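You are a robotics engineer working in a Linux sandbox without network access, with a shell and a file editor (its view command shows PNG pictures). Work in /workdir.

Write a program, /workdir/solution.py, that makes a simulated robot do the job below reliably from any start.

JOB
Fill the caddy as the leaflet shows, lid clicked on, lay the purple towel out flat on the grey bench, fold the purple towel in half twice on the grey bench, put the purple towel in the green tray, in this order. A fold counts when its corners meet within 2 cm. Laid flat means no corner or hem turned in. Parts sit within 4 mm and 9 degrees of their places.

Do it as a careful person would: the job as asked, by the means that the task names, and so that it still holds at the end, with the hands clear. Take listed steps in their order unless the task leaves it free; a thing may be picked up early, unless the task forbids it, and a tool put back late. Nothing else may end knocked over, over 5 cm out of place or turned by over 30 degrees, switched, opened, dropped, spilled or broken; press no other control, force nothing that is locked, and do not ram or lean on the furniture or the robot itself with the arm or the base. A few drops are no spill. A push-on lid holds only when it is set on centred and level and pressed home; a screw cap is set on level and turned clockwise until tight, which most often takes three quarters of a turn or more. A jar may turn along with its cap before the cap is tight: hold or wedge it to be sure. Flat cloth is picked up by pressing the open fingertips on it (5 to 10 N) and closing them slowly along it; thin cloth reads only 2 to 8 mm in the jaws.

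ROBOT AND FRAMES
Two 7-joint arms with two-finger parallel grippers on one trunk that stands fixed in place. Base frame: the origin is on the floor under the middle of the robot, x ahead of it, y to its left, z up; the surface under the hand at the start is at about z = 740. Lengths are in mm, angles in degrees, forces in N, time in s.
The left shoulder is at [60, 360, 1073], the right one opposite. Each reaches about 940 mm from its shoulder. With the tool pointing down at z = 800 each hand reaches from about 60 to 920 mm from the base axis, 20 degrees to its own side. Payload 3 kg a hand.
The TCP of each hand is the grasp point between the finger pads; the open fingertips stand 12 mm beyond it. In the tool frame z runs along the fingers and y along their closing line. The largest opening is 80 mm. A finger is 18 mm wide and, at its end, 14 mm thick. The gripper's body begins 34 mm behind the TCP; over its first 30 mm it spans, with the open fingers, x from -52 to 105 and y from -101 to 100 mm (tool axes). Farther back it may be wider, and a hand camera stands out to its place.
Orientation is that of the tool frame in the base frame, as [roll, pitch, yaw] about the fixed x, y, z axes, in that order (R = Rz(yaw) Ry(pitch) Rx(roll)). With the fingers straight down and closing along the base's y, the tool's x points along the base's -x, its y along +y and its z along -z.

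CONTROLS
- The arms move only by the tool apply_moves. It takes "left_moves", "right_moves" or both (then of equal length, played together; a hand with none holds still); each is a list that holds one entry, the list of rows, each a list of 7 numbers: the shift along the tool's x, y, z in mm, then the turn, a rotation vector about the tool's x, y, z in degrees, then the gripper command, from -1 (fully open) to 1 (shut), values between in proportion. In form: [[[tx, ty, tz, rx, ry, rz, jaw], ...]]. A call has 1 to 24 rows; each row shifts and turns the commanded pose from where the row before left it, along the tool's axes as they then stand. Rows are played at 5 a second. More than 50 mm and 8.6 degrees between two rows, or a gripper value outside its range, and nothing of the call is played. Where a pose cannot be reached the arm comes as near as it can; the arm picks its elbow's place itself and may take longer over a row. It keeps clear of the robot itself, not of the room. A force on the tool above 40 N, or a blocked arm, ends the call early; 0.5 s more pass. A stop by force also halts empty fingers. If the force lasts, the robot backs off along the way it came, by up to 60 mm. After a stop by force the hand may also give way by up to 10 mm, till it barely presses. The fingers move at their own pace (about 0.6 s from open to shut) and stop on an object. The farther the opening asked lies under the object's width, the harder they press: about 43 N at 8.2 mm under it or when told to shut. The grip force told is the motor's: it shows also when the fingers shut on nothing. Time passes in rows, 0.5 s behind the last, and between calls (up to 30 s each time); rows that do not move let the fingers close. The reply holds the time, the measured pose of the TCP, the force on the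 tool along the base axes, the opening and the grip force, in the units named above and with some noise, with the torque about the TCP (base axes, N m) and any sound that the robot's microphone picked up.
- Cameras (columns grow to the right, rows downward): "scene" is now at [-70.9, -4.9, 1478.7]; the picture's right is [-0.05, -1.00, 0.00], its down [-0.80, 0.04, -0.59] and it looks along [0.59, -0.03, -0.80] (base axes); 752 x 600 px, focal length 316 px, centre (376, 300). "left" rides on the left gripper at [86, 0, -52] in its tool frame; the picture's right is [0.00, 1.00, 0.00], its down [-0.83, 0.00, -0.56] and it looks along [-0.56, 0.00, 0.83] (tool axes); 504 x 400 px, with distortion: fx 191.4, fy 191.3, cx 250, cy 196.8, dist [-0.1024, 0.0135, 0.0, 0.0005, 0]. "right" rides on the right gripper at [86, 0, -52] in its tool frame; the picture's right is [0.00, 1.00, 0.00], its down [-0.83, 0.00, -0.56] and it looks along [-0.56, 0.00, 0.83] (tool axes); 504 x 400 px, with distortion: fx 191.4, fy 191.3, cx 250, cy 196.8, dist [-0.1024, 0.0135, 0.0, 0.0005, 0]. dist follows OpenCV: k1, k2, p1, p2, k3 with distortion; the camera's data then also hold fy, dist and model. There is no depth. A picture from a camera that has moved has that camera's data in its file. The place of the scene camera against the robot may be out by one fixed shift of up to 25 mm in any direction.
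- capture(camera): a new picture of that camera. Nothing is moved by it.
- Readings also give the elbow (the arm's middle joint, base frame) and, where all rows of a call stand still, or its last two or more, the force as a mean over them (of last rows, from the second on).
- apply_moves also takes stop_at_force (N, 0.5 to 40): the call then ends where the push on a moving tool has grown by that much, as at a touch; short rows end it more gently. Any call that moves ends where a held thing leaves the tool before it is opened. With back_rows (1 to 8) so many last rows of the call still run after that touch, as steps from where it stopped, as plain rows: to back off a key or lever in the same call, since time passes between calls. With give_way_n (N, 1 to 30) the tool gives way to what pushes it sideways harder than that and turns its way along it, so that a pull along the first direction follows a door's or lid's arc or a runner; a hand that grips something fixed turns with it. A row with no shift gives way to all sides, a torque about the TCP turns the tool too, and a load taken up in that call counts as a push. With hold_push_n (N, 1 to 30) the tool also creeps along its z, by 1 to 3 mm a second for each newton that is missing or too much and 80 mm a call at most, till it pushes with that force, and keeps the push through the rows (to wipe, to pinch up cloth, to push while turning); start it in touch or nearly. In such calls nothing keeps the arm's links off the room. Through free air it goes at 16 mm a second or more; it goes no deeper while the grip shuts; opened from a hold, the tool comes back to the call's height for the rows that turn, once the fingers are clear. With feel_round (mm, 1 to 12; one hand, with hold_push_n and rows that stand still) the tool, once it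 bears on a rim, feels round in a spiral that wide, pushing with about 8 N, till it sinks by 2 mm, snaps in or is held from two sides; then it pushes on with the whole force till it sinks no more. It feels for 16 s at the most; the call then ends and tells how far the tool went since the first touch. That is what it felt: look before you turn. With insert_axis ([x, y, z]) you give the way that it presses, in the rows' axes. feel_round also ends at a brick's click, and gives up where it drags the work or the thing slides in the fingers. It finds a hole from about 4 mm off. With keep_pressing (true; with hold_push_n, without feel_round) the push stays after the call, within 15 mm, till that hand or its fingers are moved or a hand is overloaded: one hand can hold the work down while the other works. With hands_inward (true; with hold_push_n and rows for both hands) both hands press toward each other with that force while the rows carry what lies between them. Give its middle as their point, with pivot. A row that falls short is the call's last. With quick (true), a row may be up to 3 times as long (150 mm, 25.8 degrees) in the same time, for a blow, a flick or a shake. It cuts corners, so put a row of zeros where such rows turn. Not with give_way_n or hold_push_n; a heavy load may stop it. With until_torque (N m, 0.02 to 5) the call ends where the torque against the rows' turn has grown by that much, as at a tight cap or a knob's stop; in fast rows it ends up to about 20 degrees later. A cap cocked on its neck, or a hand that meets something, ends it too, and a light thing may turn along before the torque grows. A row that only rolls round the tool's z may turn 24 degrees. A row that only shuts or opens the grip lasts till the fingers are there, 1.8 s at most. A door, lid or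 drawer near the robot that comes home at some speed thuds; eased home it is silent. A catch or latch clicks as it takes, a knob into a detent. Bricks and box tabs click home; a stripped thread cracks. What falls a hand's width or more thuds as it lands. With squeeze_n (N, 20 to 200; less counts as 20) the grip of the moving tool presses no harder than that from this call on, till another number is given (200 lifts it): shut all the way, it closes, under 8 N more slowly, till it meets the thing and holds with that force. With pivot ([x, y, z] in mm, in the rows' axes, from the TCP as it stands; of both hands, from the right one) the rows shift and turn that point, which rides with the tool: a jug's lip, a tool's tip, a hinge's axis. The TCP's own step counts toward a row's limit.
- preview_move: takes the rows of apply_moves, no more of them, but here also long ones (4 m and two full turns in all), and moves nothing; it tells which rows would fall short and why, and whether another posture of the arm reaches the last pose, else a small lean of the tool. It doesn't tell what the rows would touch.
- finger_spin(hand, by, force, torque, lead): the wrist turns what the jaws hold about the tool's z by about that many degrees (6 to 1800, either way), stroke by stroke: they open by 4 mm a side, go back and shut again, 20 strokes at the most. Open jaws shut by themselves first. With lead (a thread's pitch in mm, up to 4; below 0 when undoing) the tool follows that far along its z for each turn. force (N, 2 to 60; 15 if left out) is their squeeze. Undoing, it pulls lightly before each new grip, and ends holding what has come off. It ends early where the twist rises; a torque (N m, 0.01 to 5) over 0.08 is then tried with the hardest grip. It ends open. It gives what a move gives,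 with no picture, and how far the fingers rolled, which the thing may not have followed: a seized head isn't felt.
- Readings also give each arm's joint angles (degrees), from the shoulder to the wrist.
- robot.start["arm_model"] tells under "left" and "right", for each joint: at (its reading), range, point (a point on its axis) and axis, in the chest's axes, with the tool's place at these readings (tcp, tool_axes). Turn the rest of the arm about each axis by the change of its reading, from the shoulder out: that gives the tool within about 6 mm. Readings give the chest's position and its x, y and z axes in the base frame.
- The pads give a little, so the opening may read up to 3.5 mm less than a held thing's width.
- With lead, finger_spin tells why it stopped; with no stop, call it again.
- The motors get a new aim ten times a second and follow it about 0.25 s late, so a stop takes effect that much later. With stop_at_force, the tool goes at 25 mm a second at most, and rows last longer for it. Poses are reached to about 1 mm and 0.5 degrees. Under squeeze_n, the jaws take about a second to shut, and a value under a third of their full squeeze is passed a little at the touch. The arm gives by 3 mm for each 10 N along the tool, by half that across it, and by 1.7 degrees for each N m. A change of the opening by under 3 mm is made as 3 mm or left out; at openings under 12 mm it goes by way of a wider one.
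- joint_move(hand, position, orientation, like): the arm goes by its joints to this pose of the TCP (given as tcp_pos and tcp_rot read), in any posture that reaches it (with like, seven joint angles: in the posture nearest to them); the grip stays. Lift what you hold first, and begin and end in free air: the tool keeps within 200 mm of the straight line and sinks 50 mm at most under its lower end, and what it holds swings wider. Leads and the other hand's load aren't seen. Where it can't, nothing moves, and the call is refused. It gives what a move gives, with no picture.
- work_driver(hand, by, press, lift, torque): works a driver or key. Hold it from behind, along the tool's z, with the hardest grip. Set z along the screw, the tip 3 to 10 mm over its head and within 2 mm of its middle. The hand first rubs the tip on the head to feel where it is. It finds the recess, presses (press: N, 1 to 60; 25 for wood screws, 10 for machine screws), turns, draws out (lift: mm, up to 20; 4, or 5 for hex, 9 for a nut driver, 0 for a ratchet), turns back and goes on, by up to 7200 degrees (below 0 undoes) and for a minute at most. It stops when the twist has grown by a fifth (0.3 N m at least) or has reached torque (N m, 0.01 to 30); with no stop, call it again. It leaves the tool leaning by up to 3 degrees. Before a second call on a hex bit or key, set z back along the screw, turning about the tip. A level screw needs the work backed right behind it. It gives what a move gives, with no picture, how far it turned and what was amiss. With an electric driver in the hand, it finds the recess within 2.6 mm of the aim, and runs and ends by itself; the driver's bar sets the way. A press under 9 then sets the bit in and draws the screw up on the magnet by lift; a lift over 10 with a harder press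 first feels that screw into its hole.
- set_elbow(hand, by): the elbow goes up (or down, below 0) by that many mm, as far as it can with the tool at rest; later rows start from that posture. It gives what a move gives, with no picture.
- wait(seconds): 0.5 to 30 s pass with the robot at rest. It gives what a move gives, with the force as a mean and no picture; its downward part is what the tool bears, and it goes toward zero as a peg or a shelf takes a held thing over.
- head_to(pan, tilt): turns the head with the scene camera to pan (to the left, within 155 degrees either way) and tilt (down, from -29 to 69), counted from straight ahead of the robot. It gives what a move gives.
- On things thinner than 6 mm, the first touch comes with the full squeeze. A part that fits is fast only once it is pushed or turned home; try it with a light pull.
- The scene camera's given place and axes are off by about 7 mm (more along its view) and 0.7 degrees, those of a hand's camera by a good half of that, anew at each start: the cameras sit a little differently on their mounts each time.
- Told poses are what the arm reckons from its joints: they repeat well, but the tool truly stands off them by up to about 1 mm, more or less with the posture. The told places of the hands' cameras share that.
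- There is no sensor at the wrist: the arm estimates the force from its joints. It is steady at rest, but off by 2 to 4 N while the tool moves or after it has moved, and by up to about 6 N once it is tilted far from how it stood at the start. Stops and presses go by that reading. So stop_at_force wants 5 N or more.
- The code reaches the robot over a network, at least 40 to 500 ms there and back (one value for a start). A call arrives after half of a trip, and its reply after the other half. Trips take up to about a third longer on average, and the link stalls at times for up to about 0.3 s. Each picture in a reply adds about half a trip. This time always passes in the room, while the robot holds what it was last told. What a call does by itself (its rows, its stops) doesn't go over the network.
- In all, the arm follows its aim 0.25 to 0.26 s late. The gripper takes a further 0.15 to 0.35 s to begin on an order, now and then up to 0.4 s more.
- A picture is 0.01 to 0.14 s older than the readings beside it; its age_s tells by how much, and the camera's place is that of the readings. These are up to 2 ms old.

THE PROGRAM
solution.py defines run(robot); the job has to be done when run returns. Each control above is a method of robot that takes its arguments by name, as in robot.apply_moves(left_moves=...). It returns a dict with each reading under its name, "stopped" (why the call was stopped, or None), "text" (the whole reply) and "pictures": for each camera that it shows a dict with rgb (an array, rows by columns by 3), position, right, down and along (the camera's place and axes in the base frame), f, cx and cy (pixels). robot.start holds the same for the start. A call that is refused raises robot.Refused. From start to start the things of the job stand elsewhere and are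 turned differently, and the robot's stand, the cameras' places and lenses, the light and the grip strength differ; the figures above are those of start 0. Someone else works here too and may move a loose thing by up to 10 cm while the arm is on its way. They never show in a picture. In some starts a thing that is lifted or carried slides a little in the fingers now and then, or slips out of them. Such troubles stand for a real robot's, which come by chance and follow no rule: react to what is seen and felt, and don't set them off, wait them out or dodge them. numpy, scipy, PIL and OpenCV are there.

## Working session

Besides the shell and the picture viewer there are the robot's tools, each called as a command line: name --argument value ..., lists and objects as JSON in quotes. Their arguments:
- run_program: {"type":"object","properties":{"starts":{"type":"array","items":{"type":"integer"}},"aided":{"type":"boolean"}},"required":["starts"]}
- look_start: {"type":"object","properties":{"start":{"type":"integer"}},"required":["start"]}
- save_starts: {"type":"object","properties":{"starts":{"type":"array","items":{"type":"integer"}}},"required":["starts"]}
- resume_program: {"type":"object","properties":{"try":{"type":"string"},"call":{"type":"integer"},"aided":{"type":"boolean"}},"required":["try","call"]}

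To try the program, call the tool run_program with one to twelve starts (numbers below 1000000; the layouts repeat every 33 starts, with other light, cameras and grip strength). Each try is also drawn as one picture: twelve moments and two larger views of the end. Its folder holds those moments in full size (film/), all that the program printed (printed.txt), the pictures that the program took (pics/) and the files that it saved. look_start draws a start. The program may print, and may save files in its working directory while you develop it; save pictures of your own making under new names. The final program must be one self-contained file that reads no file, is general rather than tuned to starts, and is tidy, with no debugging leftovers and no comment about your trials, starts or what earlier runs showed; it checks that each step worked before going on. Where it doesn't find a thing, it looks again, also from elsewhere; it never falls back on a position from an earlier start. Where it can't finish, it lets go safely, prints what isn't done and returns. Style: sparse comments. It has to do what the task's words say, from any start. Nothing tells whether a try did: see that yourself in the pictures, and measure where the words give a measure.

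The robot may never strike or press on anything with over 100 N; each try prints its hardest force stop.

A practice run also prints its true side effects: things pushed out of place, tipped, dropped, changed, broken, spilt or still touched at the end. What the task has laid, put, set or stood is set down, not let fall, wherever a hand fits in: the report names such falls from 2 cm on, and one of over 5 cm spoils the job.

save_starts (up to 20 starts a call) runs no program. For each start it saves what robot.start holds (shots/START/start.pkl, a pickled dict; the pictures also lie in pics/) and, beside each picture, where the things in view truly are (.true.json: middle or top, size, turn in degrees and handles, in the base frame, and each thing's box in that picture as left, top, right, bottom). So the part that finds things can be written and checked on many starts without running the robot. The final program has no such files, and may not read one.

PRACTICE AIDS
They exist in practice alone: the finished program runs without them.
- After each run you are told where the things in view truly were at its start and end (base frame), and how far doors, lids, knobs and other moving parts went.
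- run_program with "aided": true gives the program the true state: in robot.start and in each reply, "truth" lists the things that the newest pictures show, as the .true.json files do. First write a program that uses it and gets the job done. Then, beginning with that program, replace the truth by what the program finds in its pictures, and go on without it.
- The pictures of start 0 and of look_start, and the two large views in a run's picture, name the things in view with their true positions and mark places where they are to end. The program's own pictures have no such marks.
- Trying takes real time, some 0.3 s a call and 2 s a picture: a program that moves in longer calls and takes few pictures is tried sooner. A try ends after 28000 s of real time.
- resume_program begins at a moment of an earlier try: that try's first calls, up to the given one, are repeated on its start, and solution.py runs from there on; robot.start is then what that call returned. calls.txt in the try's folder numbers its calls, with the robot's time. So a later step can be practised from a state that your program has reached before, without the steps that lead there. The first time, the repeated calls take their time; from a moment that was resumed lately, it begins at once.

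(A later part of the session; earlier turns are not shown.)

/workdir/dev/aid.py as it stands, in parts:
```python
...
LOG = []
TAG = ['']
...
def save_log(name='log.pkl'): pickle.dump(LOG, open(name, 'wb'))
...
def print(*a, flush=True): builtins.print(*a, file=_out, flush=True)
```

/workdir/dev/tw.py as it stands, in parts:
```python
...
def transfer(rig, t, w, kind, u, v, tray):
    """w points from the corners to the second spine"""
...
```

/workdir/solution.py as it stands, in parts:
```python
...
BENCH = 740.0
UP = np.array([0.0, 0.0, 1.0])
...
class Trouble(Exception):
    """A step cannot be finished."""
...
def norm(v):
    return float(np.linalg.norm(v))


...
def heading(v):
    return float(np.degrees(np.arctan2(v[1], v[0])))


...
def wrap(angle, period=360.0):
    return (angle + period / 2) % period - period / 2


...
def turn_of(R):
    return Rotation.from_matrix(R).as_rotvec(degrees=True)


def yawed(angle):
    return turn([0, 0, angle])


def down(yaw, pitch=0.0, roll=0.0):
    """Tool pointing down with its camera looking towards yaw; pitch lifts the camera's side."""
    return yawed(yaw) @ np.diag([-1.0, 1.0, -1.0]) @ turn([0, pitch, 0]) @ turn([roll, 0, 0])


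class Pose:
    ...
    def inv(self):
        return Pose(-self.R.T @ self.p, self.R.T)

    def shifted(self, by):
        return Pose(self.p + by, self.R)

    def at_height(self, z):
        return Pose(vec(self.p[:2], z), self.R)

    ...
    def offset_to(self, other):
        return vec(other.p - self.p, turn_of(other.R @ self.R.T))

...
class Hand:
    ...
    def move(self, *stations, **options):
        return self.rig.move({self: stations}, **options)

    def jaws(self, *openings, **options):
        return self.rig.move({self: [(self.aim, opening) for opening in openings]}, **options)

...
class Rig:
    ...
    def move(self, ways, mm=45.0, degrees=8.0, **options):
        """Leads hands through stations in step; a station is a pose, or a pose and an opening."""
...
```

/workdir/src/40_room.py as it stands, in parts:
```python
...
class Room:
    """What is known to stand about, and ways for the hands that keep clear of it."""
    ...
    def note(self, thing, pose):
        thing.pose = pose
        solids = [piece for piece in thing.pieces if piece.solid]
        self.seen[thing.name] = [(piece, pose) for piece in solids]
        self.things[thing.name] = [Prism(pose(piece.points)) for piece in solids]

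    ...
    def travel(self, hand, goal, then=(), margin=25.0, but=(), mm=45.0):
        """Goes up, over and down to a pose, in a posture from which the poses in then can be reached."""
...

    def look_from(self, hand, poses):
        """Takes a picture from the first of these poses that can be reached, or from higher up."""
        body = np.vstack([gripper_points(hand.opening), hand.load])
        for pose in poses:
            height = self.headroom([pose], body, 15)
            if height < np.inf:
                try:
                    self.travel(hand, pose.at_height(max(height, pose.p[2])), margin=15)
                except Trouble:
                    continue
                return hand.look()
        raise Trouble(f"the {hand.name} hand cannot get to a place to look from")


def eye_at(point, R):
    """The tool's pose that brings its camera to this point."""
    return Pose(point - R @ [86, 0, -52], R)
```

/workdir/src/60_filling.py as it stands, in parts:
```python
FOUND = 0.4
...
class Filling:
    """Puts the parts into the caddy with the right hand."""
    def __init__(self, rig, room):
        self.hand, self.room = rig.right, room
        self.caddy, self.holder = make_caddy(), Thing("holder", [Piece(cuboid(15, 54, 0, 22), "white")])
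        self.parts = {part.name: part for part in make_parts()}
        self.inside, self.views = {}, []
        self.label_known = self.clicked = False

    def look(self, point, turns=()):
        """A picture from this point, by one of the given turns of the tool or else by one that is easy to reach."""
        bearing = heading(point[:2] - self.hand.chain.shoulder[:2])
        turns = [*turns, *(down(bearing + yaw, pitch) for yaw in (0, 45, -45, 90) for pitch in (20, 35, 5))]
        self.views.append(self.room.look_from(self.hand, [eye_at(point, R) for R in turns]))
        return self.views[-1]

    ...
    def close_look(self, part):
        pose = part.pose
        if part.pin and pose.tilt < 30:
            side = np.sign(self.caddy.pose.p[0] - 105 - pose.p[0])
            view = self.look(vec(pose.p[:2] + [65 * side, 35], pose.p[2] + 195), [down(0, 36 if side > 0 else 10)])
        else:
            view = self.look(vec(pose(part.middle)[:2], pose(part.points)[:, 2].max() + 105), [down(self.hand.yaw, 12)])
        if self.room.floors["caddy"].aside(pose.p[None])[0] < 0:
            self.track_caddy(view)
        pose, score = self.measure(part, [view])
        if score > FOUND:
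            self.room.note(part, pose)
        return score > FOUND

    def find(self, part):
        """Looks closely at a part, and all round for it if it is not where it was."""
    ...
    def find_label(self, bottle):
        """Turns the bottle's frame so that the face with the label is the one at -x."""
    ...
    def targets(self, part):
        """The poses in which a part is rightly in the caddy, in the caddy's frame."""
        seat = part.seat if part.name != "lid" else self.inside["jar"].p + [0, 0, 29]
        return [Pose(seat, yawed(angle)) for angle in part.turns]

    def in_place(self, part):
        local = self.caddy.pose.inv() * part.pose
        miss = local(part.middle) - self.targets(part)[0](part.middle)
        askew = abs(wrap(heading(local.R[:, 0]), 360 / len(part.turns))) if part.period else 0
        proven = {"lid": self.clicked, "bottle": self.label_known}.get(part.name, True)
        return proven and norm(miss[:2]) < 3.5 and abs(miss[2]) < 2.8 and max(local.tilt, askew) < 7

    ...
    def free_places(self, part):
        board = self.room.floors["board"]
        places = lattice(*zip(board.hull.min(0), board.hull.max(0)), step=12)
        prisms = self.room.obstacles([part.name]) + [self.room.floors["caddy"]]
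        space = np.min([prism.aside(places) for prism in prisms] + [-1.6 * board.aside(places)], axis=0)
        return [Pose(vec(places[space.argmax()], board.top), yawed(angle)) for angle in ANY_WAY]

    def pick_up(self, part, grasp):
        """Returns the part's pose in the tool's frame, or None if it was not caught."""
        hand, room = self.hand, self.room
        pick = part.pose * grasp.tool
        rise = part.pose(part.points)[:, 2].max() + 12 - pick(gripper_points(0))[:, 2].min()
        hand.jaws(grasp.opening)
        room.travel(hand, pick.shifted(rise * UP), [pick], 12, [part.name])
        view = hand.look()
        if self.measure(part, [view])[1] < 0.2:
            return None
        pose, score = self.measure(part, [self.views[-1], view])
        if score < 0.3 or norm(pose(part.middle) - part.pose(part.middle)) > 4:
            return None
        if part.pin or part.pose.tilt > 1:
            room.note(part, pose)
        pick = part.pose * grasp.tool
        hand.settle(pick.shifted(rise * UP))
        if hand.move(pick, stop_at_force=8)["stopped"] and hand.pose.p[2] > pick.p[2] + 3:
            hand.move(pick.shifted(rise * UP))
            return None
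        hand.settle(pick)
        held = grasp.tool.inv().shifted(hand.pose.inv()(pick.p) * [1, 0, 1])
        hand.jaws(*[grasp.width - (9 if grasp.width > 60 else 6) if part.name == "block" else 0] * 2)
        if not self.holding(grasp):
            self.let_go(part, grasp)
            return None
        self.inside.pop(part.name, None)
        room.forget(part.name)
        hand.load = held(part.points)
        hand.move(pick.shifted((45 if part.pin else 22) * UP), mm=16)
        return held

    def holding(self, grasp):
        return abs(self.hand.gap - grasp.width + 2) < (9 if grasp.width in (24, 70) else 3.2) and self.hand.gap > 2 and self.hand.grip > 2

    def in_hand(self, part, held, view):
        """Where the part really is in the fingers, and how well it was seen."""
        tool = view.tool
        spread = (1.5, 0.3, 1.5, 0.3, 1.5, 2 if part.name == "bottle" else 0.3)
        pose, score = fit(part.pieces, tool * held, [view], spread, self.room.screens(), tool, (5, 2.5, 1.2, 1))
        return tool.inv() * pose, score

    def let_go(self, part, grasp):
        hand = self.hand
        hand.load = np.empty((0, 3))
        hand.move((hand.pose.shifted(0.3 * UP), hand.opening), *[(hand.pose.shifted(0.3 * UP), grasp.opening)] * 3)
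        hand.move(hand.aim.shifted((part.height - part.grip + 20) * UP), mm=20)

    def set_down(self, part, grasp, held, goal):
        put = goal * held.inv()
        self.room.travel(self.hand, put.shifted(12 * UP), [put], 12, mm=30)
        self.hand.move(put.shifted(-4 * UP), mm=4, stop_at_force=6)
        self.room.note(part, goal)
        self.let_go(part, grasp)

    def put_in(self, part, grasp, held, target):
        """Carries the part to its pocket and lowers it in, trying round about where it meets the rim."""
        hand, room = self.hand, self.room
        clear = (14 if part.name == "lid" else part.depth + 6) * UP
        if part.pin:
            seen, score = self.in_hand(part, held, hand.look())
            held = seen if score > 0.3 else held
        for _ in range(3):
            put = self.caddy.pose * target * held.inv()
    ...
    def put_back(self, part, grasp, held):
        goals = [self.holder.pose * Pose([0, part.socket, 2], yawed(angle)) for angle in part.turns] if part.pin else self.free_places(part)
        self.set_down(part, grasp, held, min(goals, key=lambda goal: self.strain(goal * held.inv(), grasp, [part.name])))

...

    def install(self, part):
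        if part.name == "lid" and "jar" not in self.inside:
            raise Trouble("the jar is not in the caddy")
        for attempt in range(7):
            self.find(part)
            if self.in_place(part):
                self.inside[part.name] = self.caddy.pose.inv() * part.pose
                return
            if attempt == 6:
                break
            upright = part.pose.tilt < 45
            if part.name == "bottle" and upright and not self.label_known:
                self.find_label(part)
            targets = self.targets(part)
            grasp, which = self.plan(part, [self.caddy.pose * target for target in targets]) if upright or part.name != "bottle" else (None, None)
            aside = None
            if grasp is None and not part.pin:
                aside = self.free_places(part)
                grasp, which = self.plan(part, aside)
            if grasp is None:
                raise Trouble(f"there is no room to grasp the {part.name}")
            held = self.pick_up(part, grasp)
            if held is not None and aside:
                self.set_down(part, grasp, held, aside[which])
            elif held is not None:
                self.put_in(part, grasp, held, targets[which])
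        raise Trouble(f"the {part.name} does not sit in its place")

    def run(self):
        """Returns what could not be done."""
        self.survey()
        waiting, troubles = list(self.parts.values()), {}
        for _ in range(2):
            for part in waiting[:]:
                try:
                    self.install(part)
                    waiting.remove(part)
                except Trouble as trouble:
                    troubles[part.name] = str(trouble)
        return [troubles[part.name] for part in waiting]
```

```bash
cd /workdir; python - <<'E'
s=open('src/60_filling.py').read()
s=s.replace('''    def pick_up(self, part, grasp):
        """Returns the part's pose in the tool's frame, or None if it was not caught."""
        hand, room = self.hand, self.room
''','''    def pick_up(self, hand, part, grasp):
        """Returns the part's pose in the tool's frame, or None if it was not caught."""
        room = self.room
''')
s=s.replace('''        view = hand.look()
        if self.measure(part, [view])[1] < 0.2:
            return None
        pose, score = self.measure(part, [self.views[-1], view])
        if score < 0.3 or norm(pose(part.middle) - part.pose(part.middle)) > 4:
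            return None
        if part.pin or part.pose.tilt > 1:
            room.note(part, pose)
''','''        if hand is self.hand and not self.still_there(part, hand.look()):
            return None
''')
s=s.replace('''    def pick_up(''','''    def still_there(self, part, view):
        pose, score = self.measure(part, [self.closest, view])
        there = score > 0.3 and self.measure(part, [view])[1] > 0.2 and norm(pose(part.middle) - part.pose(part.middle)) < 4
        if there and (part.pin or part.pose.tilt > 1):
            self.room.note(part, pose)
        return there

    def pick_up(''')
s=s.replace('''        pose, score = self.measure(part, [view])
        if score > FOUND:
            self.room.note(part, pose)
''','''        pose, score = self.measure(part, [view])
        if score > FOUND:
            self.closest = view
            self.room.note(part, pose)
''')
s=s.replace("self.inside, self.views = {}, []","self.inside, self.views, self.closest = {}, [], None")
s=s.replace("self.holding(grasp)","grasp.holds(hand)")
a=s.index("    def holding("); b=s.index("    def in_hand(")
s=s[:a]+s[b:]
s=s.replace('''    def let_go(self, part, grasp):
        hand = self.hand
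''','''    def let_go(self, hand, part, grasp):
''').replace("self.let_go(part, grasp)","self.let_go(hand, part, grasp)")
a=s.index("    def set_down("); b=s.index("    def put_in(")
s=s[:a]+'''    def set_down(self, hand, part, grasp, held, goal):
        put = goal * held.inv()
        self.room.travel(hand, put.shifted((28 if part.pin else 12) * UP), [put], 12, mm=30)
        if grasp.holds(hand):
            hand.move(put.shifted(-4 * UP), mm=4, stop_at_force=6)
        self.room.note(part, goal)
        self.let_go(hand, part, grasp)

'''+s[b:]
s=s.replace("self.set_down(part, grasp, held, min(","self.set_down(self.hand, part, grasp, held, min(")
s=s.replace('''        hand.jaws(*[grasp.width - (9 if grasp.width > 60 else 6) if part.name == "block" else 0] * 2)''','''        hand.jaws(grasp.shut, grasp.shut)''')
a=s.index("    def install("); b=s.index("    def run(")
s=s[:a]+'''    def transfer(self, part):
        """Takes the part to its pocket if that can be done in one go, else to a free place on the board."""
        hand, helper = self.hand, self.hand.rig.left
        cost, grasp, goal = np.inf, None, None
        if part.name == "bottle" and part.pose.tilt < 45 and not self.label_known:
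            self.find_label(part)
        if part.name != "bottle" or self.label_known:
            cost, grasp, goal = self.plan(hand, part, [self.caddy.pose * target for target in self.targets(part)])
        direct = True
        for other, extra in ((hand, 20), (helper, 45)):
            if cost > extra + 20 and not part.pin:
                plan = self.plan(other, part, self.free_places(part))
                if plan[0] + extra < cost:
                    hand, direct, (cost, grasp, goal) = other, False, (plan[0] + extra, *plan[1:])
        if grasp is None:
            raise Trouble(f"there is no room to grasp the {part.name}")
        if hand is helper:
            self.room.travel(self.hand, Pose(self.hand.chain.shoulder + [560, -40, 90], down(0)))
        try:
            held = self.pick_up(hand, part, grasp)
            if held is not None and direct:
                self.put_in(part, grasp, held, self.caddy.pose.inv() * goal)
            elif held is not None:
                self.set_down(hand, part, grasp, held, goal)
        finally:
            if len(hand.load):
                hand.move(hand.aim.at_height(BENCH + 10), mm=5, stop_at_force=6)
                self.let_go(hand, part, grasp)
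            if hand is helper:
                self.room.park(helper)

    def install(self, part):
        if part.name == "lid" and "jar" not in self.inside:
            raise Trouble("the jar is not in the caddy")
        for tries_left in range(6, -1, -1):
            self.find(part)
            if self.in_place(part):
                self.inside[part.name] = self.caddy.pose.inv() * part.pose
                return
            if tries_left:
                self.transfer(part)
        raise Trouble(f"the {part.name} does not sit in its place")

'''+s[b:]
open('src/60_filling.py','w').write(s)
s=open('src/50_parts.py').read()
s+='''        self.shut = width - (9 if width > 60 else 6) if part.name == "block" else 0.0

    def holds(self, hand):
        if self.shut:
            return hand.grip > 2.5
        return max(2.0, self.width - 5) < hand.gap < self.width + 2
'''
open('src/50_parts.py','w').write(s)
s=open('src/40_room.py').read()
s=s.replace('''    def look_from(''','''    def park(self, hand):
        self.travel(hand, Pose([430, hand.chain.side * 340, 1040], down(0)))

    def look_from(''')
open('src/40_room.py','w').write(s)
s=open('dev/aid.py').read()
open('dev/aid.py','w').write(s)
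E
cat > dev/hooks.py <<'E'
NAMES = dict(jar='hand cream jar', lid='cream jar lid', block='sanding block', bottle='nail oil bottle', file='nail file', stick='cuticle stick', brush='dusting brush', pen='dotting pen')
np.set_printoptions(precision=1, suppress=True, linewidth=200)
def last_truth(name):
    for t in LOG[-1][2].get('truth', []):
        if t['name'] == name and 'centre' in t: return t
def ypr(R): return '%d/%d' % (heading(np.cross(R[:, 1], UP)), np.degrees(np.arctan2(R[2, 0], -R[2, 2])))
def hook(cls, name, after=None):
    f = getattr(cls, name)
    def g(self, *a, **k):
        old = TAG[0]; p = next((x for x in a if isinstance(x, Thing)), None)
        TAG[0] = ((p.name + ' ') if p else '') + name
        try:
            r = f(self, *a, **k)
            if after: after(self, r, *a)
            return r
        except Trouble as e:
            print('>> TROUBLE', TAG[0], e); raise
        finally: TAG[0] = old
    setattr(cls, name, g)
def _close(self, r, part):
    t = last_truth(NAMES[part.name]); c = last_truth('wooden caddy'); s = ''
    if t and part.pose is not None:
        s = 'err %s tilt %.1f/%s' % (part.pose(part.middle) - t['centre'], part.pose.tilt, t['tilt'])
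        if part.period: s += ' yaw %.1f' % wrap(heading(part.pose.R[:, 0]) - t['yaw'] - 90, 360 if part.name == 'bottle' and self.label_known else part.period)
        if c: s += ' true miss %s' % (np.array(t['centre']) - c['centre'] - part.seat - part.middle + [0, 0, 14])
    print('>> CLOSE', part.name, r, '%.2f' % SCORE[0], s)
SCORE = [0]
_measure = Filling.measure
def measure(self, part, views):
    r = _measure(self, part, views); SCORE[0] = r[1]
    if 'still' in TAG[0]: print('   measure', len(views), '%.2f' % r[1], r[0](part.middle) - part.pose(part.middle), 'tilt %.1f' % r[0].tilt)
    return r
Filling.measure = measure
hook(Filling, 'close_look', _close)
hook(Filling, 'calibrate', lambda s, r: print('>> MOUNT', s.hand.mount, s.caddy.pose.p))
hook(Filling, 'plan', lambda s, r, h, p, g: print('>> PLAN', p.name, h.name, '%.0f' % r[0], r[1] and (ypr((p.pose * r[1].tool).R), ypr((r[2] * r[1].tool).R), r[1].width, r[1].tool.p)))
hook(Filling, 'in_hand', lambda s, r, p, held, v: print('>> INHAND', p.name, '%.2f' % r[1], 'foot', r[0].p - held.p, 'turn', turn_of(r[0].R @ held.R.T)))
hook(Filling, 'still_there', lambda s, r, *a: r or print('>> NOT THERE'))
hook(Filling, 'pick_up', lambda s, r, h, p, g: r is None and print('>> MISSED', p.name))
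for n in ('survey', 'find', 'find_label', 'put_in', 'set_down', 'put_back', 'press_lid', 'lean', 'let_go', 'install', 'find_caddy'): hook(Filling, n)
_track = Filling.track_caddy
def track(self, view, screens=()):
    old = self.caddy.pose; r = _track(self, view, screens); print('   caddy', r, old.offset_to(self.caddy.pose)); return r
Filling.track_caddy = track
E
cat > dev/f1.py <<'E'
def run(robot):
    rig = Rig(robot); room = Room(rig); F = Filling(rig, room)
    try:
        room.park(rig.left)
        print('>> LEFT OVER', F.run())
        room.look_from(rig.right, [eye_at(F.caddy.pose([-40, 0, 240]), down(0, 20))])
        c = last_truth('wooden caddy'); C = Pose([*c['centre'][:2], 748], yawed(c['yaw'] + 90))
        for p in F.parts.values():
            t = last_truth(NAMES[p.name]); print('>> END', p.name, t and (C.inv()(t['centre']) - p.seat - p.middle, t['tilt'], t['yaw']))
    finally:
        save_log()
E
cat src/*.py dev/aid.py dev/hooks.py dev/f1.py > solution.py; python -c "import ast;ast.parse(open('solution.py').read())"; cd dev; export OMP_NUM_THREADS=1 OPENBLAS_NUM_THREADS=1; (python p1.py 5 12 13 14 15 16 > /tmp/a.txt & python p1.py 29 30 31 32 > /tmp/b.txt; wait); cat /tmp/a.txt /tmp/b.txt; cd ..; rm -f out.txt
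```

```text
5 ASIDE blo c82 -91/-29>-90 w70 s0 8s
12  9s
13 blo c31 101/12>0 w70 s0 8s
14  8s
15 block? 8s
16  8s
29  8s
30  7s
31 LEFT blo c43 -104/0>-90 w24 s18 10s
32 blo c35 -42/32>89 w24 s18 6s
```

run_program --starts '[4,9]' --aided true

```text
start 4: the program ran to its end; ended at 320 s after 235 calls; force stops 1, the hardest at 40 N; side effects: none; picture: runs/019_start4/film.png
truly, at the start (base frame, mm): hand cream jar middle [453.0, -173.0, 765.0], turned -90.0 degrees; nail oil bottle middle [444.0, -232.0, 781.0], turned -46.0 degrees; sanding block middle [313.0, -140.0, 760.0], turned -54.0 degrees; nail file middle [316.0, -275.0, 805.0], turned -90.0 degrees; cuticle stick middle [317.0, -312.0, 805.0], turned -90.0 degrees; dotting pen middle [318.0, -352.0, 806.0], turned -90.0 degrees; dusting brush middle [460.0, -331.0, 787.0], turned 59.0 degrees; cream jar lid middle [388.0, -213.0, 754.0], turned -90.0 degrees; purple towel middle [444.0, 48.0, 754.0], its own corners [[460.0, 60.0, 743.0], [557.0, -28.0, 746.0], [390.0, -109.0, 743.0], [325.0, 146.0, 743.0]], 48% lying open; grey bench top [648.0, 52.0, 740.0], turned -90.0 degrees; green tray top [474.0, 350.0, 744.0], turned -80.0 degrees; caddy work board middle [453.0, -253.0, 755.0], turned -90.0 degrees; wooden caddy middle [558.0, -253.0, 762.0], turned -90.0 degrees; green tray middle [474.0, 350.0, 749.0], turned -80.0 degrees; caddy leaflet middle [802.0, -56.0, 873.0], turned -94.0 degrees
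truly, at the end (base frame, mm): hand cream jar middle [540.0, -181.0, 781.0], turned -119.0 degrees; nail oil bottle middle [538.0, -241.0, 797.0], turned -91.0 degrees; sanding block middle [538.0, -314.0, 776.0], turned -90.0 degrees; nail file middle [587.0, -176.0, 807.0], turned -90.0 degrees; cuticle stick middle [586.0, -221.0, 807.0], turned -166.0 degrees; dotting pen middle [587.0, -270.0, 808.0], turned 164.0 degrees; dusting brush middle [586.0, -326.0, 803.0], turned 89.0 degrees; cream jar lid middle [540.0, -181.0, 799.0], turned 175.0 degrees; purple towel middle [444.0, 48.0, 754.0], its own corners [[460.0, 60.0, 743.0], [557.0, -28.0, 746.0], [390.0, -109.0, 743.0], [325.0, 146.0, 743.0]], 48% lying open; grey bench top [648.0, 52.0, 740.0], turned -90.0 degrees; green tray top [474.0, 350.0, 744.0], turned -80.0 degrees; wooden caddy middle [559.0, -253.0, 762.0], turned -90.0 degrees; caddy work board middle [453.0, -253.0, 755.0], turned -90.0 degrees; green tray middle [474.0, 350.0, 749.0], turned -80.0 degrees; caddy leaflet middle [802.0, -56.0, 873.0], turned -94.0 degrees; laundry bin middle [792.0, -419.0, 770.0], turned -88.0 degrees

start 9: the program crashed; ended at 3 s after 1 calls; force stops 0; side effects: none; picture: runs/019_start9/film.png
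truly, at the start (base frame, mm): hand cream jar middle [453.0, -273.0, 765.0], turned -90.0 degrees; nail oil bottle middle [365.0, -389.0, 781.0], turned 89.0 degrees; sanding block middle [296.0, -218.0, 758.0], turned -74.0 degrees; nail file middle [316.0, -375.0, 805.0], turned -90.0 degrees; cuticle stick middle [317.0, -412.0, 805.0], turned -90.0 degrees; dotting pen middle [318.0, -452.0, 806.0], turned -90.0 degrees; dusting brush middle [414.0, -426.0, 787.0], turned -76.0 degrees; cream jar lid middle [388.0, -313.0, 754.0], turned -90.0 degrees; purple towel middle [444.0, -52.0, 754.0], its own corners [[460.0, -40.0, 743.0], [557.0, -128.0, 746.0], [390.0, -209.0, 743.0], [326.0, 46.0, 743.0]], 48% lying open; grey bench top [648.0, -48.0, 740.0], turned -90.0 degrees; green tray top [400.0, 242.0, 744.0], turned -95.0 degrees; wooden caddy middle [558.0, -353.0, 762.0], turned -90.0 degrees; caddy work board middle [453.0, -353.0, 755.0], turned -90.0 degrees; green tray middle [400.0, 242.0, 749.0], turned -95.0 degrees; caddy leaflet middle [787.0, -46.0, 873.0], turned -82.0 degrees; laundry bin middle [776.0, -425.0, 770.0], turned -89.0 degrees
truly, at the end (base frame, mm): hand cream jar middle [453.0, -273.0, 765.0], turned -90.0 degrees; nail oil bottle middle [365.0, -389.0, 781.0], turned 89.0 degrees; sanding block middle [296.0, -218.0, 758.0], turned -74.0 degrees; nail file middle [316.0, -375.0, 805.0], turned -90.0 degrees; cuticle stick middle [317.0, -412.0, 805.0], turned -90.0 degrees; dotting pen middle [318.0, -452.0, 806.0], turned -90.0 degrees; dusting brush middle [414.0, -426.0, 787.0], turned -76.0 degrees; cream jar lid middle [388.0, -313.0, 754.0], turned -90.0 degrees; purple towel middle [444.0, -52.0, 754.0], its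 own corners [[460.0, -40.0, 743.0], [557.0, -128.0, 746.0], [390.0, -209.0, 743.0], [326.0, 46.0, 743.0]], 48% lying open; grey bench top [648.0, -48.0, 740.0], turned -90.0 degrees; green tray top [400.0, 242.0, 744.0], turned -95.0 degrees; green tray middle [400.0, 242.0, 749.0], turned -95.0 degrees; wooden caddy middle [558.0, -353.0, 762.0], turned -90.0 degrees; caddy work board middle [453.0, -353.0, 755.0], turned -90.0 degrees; pink t-shirt middle [762.0, 386.0, 775.0], its own corners (two of the hem, then the upper outer ends) [[786.0, 326.0, 741.0], [739.0, 376.0, 741.0], [772.0, 493.0, 741.0], [800.0, 410.0, 741.0]], the middle of its top edge [783.0, 402.0, 817.0], 17% lying open; laundry bin middle [776.0, -425.0, 770.0], turned -89.0 degrees
Traceback (most recent call last):
  File "solution.py", line 1306, in run
    print('>> LEFT OVER', F.run())
                          ~~~~~^^
  File "solution.py", line 1203, in run
    self.survey()
    ~~~~~~~~~~~^^
  File "solution.py", line 1270, in g
    r = f(self, *a, **k)
  File "solution.py", line 836, in survey
    self.find_caddy([vec(380, y, 1060) for y in (-310, -200, -400, -50)])
    ~~~~~~~~~~~~~~~^^^^^^^^^^^^^^^^^^^^^^^^^^^^^^^^^^^^^^^^^^^^^^^^^^^^^^
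  File "solution.py", line 1270, in g
    r = f(self, *a, **k)
  File "solution.py", line 851, in find_caddy
    view = self.look(station, [down(0, 10)])
  File "solution.py", line 827, in look
    self.views.append(self.room.look_from(self.hand, [eye_at(point, R) for R in turns]))
                      ~~~~~~~~~~~~~~~~~~~^^^^^^^^^^^^^^^^^^^^^^^^^^^^^^^^^^^^^^^^^^^^^^
  File "solution.py", line 669, in look_from
    raise Trouble(f"the {hand.name} hand cannot get to a place to look from")
<run_path>.Trouble: the right hand cannot get to a place to look from
```

```bash
cd /workdir; grep -E '^>>|^   |STOP' runs/019_start4/out.txt | cut -c1-230; tail -3 runs/019_start4/out.txt | cut -c1-200; grep '^#' runs/019_start4/out.txt | tail -1
```

```text
>> MOUNT [ 1.5  1.   3.9  0.5 -0.  -0.1] [ 557.6 -252.9  748.5]
>> CLOSE jar True 0.65 err [-0. -0.  1.] tilt 0.0/0 true miss [-85.    8.  -16.5]
>> PLAN jar right 2 ('42/0', '14/0', 40, array([ 0.,  0., 27.]))
   measure 2 0.50 [ 0.  -0.1  0.5] tilt 0.1
   measure 1 0.38 [-0.2 -0.5  0.3] tilt 0.1
   caddy True [ 0.5 -0.1 -0.2 -0.1 -0.2 -0.3]
>> INHAND jar 0.17 foot [-1.5 -0.1  0.1] turn [ 0.  -1.4  0. ]
#32 jar put_in apply {'stop_at_force': 6} t=44.1 STOP | r p[538.2, -181.4, 791.9] f[0, 0, 1] gap 38.8 gf 42 q[8, 25, 11, 134, -14, 21, 16] e-316 real 67
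   ! stopped in row 7 (right hand): the force on the tool changed by as much as was asked
   caddy True [-0.4 -0.1 -0.   0.1  0.1  0.2]
>> CLOSE jar True 0.64 err [-0.7  0.5  0.9] tilt 0.2/0 true miss [ 1.  -1.  -0.5]
>> CLOSE lid True 0.88 err [ 0.1 -0.   1. ] tilt 0.0/0 true miss [-150.   -32.   -45.2]
>> PLAN lid right 11 ('108/21', '14/21', 42, array([ 0. ,  0. , 16.5]))
   measure 2 0.76 [-0.2  0.1  0.4] tilt 0.0
   measure 1 0.67 [-0.5  0.5 -0. ] tilt 0.0
   caddy True [ 0.7 -0.7 -0.8 -0.  -0.1  0. ]
>> INHAND lid 0.46 foot [-0.6 -0.7 -0.4] turn [ 0.1 -0.1  0. ]
#52 lid put_in apply {'stop_at_force': 6} t=70.2 STOP | r p[538.9, -182.0, 814.2] f[0, -1, 1] gap 41.1 gf 42 q[5, 30, 15, 117, -6, 56, 9] e-317 real 108
   ! stopped in row 6 (right hand): the force on the tool changed by as much as was asked
   ! heard: snap
   caddy True [ 0.6  0.4  0.8  0.   0.1 -0.4]
>> CLOSE lid True 0.95 err [-0.3 -0.1  0.7] tilt 0.2/0 true miss [ 2.   0.  -0.2]
>> CLOSE block True 0.88 err [0.6 0.2 0.8] tilt 0.0/0 yaw 0.1 true miss [-226.  173.  -16.]
>> PLAN block right 8 ('36/0', '0/0', 70, array([ 0.,  0., 26.]))
   measure 2 0.88 [-0.   0.  -0.1] tilt 0.0
   measure 1 0.87 [ 0.   0.2 -0.3] tilt 0.0
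   caddy True [ 0.1  0.1  0.9  0.1  0.2 -0.2]
>> INHAND block 0.17 foot [-5.5  0.5  3.3] turn [-0.2 -1.  -0. ]
#76 block let_go apply  t=100.6 STOP | r p[539.8, -316.5, 788.6] f[1, -1, 2] gap 79.7 gf 0 q[-6, 23, 9, 140, -12, 19, 15] e-367 real 167
   ! stopped in row 3 (right hand): the force on the tool passed its limit at 40 N (the readings are from after the stop)
   caddy True [ 0.6  0.1 -0.2 -0.  -0.   0.3]
>> CLOSE block True 0.95 err [-0.1 -0.8  1. ] tilt 0.1/0 yaw 0.3 true miss [0. 0. 0.]
>> CLOSE bottle True 0.92 err [ 0.7  0.2 -0.2] tilt 0.1/0 yaw -0.9 true miss [-95.   9. -16.]
>> PLAN bottle right 2 ('-1/0', '-45/0', 15, array([ 0.,  0., 58.]))
   measure 2 0.78 [-0.   0.1  0. ] tilt 0.1
   measure 1 0.68 [-0.   0.2  0. ] tilt 0.1
   caddy True [-0.5 -0.2 -0.9 -0.  -0.3 -0.5]
>> INHAND bottle 0.54 foot [-0.6 -0.7 -0.7] turn [0.2 0.2 0.8]
#93 bottle put_in apply {'stop_at_force': 6} t=121.1 STOP | r p[539.1, -240.2, 821.5] f[0, -1, 0] gap 14.5 gf 42 q[5, 18, 8, 138, -6, 24, 65] e-333 real 204
   ! stopped in row 7 (right hand): the force on the tool changed by as much as was asked
   caddy True [-0.5  0.5  0.2  0.   0.2  0.4]
>> CLOSE bottle True 0.67 err [-0.3 -0.5  0.3] tilt 0.0/0 yaw -1.8 true miss [0. 1. 0.]
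>> CLOSE stick True 0.90 err [-1.2 -1.2  0.3] tilt 3.3/3 true miss [-270.  -89.   -2.]
>> PLAN stick right 16 ('75/25', '0/21', 5, array([  0. ,   0. , 106.5]))
   measure 2 0.85 [0.9 0.3 0. ] tilt 3.4
   measure 1 0.76 [ 0.8 -0.1 -0. ] tilt 3.8
>> INHAND stick 0.80 foot [-1.   0.6 -0.1] turn [-0.1 -0.4 -0.1]
   caddy True [ 0.6 -0.4  0.3 -0.1 -0.   0.1]
>> INHAND stick 0.61 foot [ 0.1 -1.6 -0.1] turn [0.5 0.  0.2]
   caddy True [-0.2  0.   0.   0.1  0.   0.1]
>> CLOSE stick True 0.64 err [ 0.3 -0.6  0.6] tilt 2.3/3 true miss [0. 3. 0.]
>> CLOSE file True 0.79 err [-0.1 -0.7  0.7] tilt 1.0/2 yaw 1.3 true miss [-271.  -100.    -2.2]
>> PLAN file right 10 ('1/11', '0/12', 18, array([ 0. ,  0. , 95.6]))
   measure 2 0.81 [ 0.6  0.3 -0.3] tilt 1.5
   measure 1 0.82 [-0.2  0.5 -0. ] tilt 1.2
>> INHAND file 0.52 foot [-3.6  0.7  2. ] turn [-0.2 -2.1 -0. ]
   caddy True [-0.1 -0.2  0.5 -0.  -0.1 -0.1]
>> INHAND file 0.46 foot [-3.2  0.1 -0.9] turn [ 0.  -1.2 -0. ]
#136 file put_in apply {'stop_at_force': 6} t=176.4 STOP | r p[587.0, -175.4, 872.5] f[0, 0, -1] gap 14.1 gf 42 q[2, 26, 17, 114, -3, 56, 21] e-329 real 294
   ! stopped in row 6 (right hand): the force on the tool changed by as much as was asked
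#143 file put_in apply {'stop_at_force': 6} t=182.5 STOP | r p[588.6, -176.3, 872.3] f[0, 0, 1] gap 14.1 gf 43 q[2, 26, 17, 113, -3, 57, 21] e-328 real 306
   ! stopped in row 5 (right hand): the force on the tool changed by as much as was asked
#146 file put_in apply {'stop_at_force': 6} t=185.6 STOP | r p[585.0, -176.3, 872.4] f[1, -1, 1] gap 14.1 gf 42 q[2, 26, 17, 114, -3, 56, 21] e-328 real 312
   ! stopped in row 5 (right hand): the force on the tool changed by as much as was asked
#150 file put_in apply {'stop_at_force': 6} t=189.6 STOP | r p[587.7, -174.5, 872.6] f[1, 0, 1] gap 14.1 gf 42 q[2, 26, 16, 113, -3, 56, 21] e-327 real 321
   ! stopped in row 6 (right hand): the force on the tool changed by as much as was asked
#153 file put_in apply {'stop_at_force': 6} t=192.7 STOP | r p[586.8, -177.3, 872.5] f[1, 0, 1] gap 14.1 gf 41 q[2, 26, 16, 114, -3, 56, 20] e-328 real 327
   ! stopped in row 5 (right hand): the force on the tool changed by as much as was asked
   caddy True [-0.5  0.  -0.5 -0.   0.   0.2]
>> CLOSE file True 0.83 err [ 1.4 -1.4  0.8] tilt 1.9/0 yaw -0.5 true miss [ 0.  -1.  -0.2]
>> CLOSE brush True 0.87 err [ 0.7 -0.2 -2.6] tilt 0.1/0 true miss [-127.    -6.   -13.5]
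>> PLAN brush right 1 ('0/0', '29/0', 33, array([ 0.,  0., 66.]))
   measure 2 0.76 [0.  0.1 0.1] tilt 0.0
   measure 1 0.70 [0.  0.2 0.1] tilt 0.1
   caddy True [ 0.6  0.4 -0.2  0.1  0.1  0. ]
>> INHAND brush 0.33 foot [-0.2 -0.2 -0.5] turn [-0.1 -0.4  0. ]
   caddy True [-0.   0.   0.2 -0.1 -0.  -0. ]
>> CLOSE brush True 0.91 err [ 0.  -0.1 -1.9] tilt 0.0/0 true miss [-1.   0.   2.5]
>> CLOSE pen True 0.59 err [-2.1 -1.6 -0.1] tilt 0.4/0 true miss [-269.   -83.    -1.5]
>> PLAN pen right 8 ('-14/22', '-120/21', 8, array([ 0. ,  0. , 84.5]))
   measure 2 0.53 [ 1.3  0.6 -0. ] tilt 1.6
   measure 1 0.39 [ 0.3  1.4 -0. ] tilt 0.1
>> INHAND pen 0.43 foot [-2.9 -0.1 -1.5] turn [-0.3 -1.2 -0.1]
   caddy True [-1.1 -1.3 -0.2  0.1  0.   0.1]
>> INHAND pen 0.33 foot [-1.9  0.2 -1. ] turn [ 0.  -0.5  0. ]
#197 pen put_in apply {'stop_at_force': 6} t=249.3 STOP | r p[587.3, -268.8, 836.7] f[0, 1, 0] gap 6.5 gf 42 q[-6, 20, 17, 135, 51, 16, 81] e-355 real 430
   ! stopped in row 11 (right hand): the force on the tool changed by as much as was asked
   caddy True [ 1.   1.1 -0.4 -0.1 -0.   0. ]
>> CLOSE pen False 0.30 err [-0.4 -0.3 -0.5] tilt 0.1/0 true miss [ 0.  -1.   0.5]
   caddy True [-0.6 -0.9  0.2  0.1 -0.1 -0.3]
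   caddy True [-0.1  0.5  0.2 -0.   0.   0.2]
   caddy True [-0.  -0.5 -0.2  0.   0.  -0.3]
   caddy True [-0.5 -0.9 -0.   0.  -0.1  0.3]
>> CLOSE pen False 0.04 err [  58.8 -132.8  -61.1] tilt 89.6/0 true miss [ 0.  -1.   0.5]
   caddy True [ 2.5  1.1  0.1 -0.   0.1  0.1]
>> TROUBLE pen find the pen is not to be seen
>> TROUBLE pen install the pen is not to be seen
   caddy True [-1.8  0.3 -0.2  0.  -0.1 -0.2]
   caddy True [-0.   0.2  0.1 -0.1  0.   0.1]
   caddy True [-0.2 -0.6  0.   0.   0.  -0.3]
   caddy True [-0.3 -0.3  0.   0.  -0.1  0.2]
>> CLOSE pen False 0.03 err [  59.1 -132.9  -61.3] tilt 89.8/0 true miss [ 0.  -1.   0.5]
   caddy True [ 0.8  0.5 -0.  -0.   0.  -0.1]
>> CLOSE pen False 0.08 err [ 25.2 -57.9  -3.7] tilt 0.0/0 true miss [ 0.  -1.   0.5]
>> TROUBLE pen find the pen is not to be seen
>> TROUBLE pen install the pen is not to be seen
>> LEFT OVER ['the pen is not to be seen']
>> END jar (array([ 1. ,  0. , -0.5]), 0, -119.0)
>> END lid (array([ 1. ,  0. , -0.2]), 0, 175.0)
>> END block (array([-1., -1.,  0.]), 0, -90.0)
>> END bottle (array([-1.,  0.,  0.]), 0, -91.0)
>> END stick (array([-1.,  2.,  0.]), 3, -166.0)
>> END file (array([ 0. , -1. , -0.2]), 0, -90.0)
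>> END brush (array([-1. , -1. ,  2.5]), 0, 89.0)
>> END pen (array([ 0. , -1. ,  0.5]), 0, 164.0)
>> END file (array([ 0. , -1. , -0.2]), 0, -90.0)
>> END brush (array([-1. , -1. ,  2.5]), 0, 89.0)
>> END pen (array([ 0. , -1. ,  0.5]), 0, 164.0)
#234  apply  t=320.1  | r p[581.4, -252.8, 910.1] f[1, -1, 2] gap 18.5 gf 0 q[1, 20, 10, 114, 0, 65, 11] e-341 real 554
```

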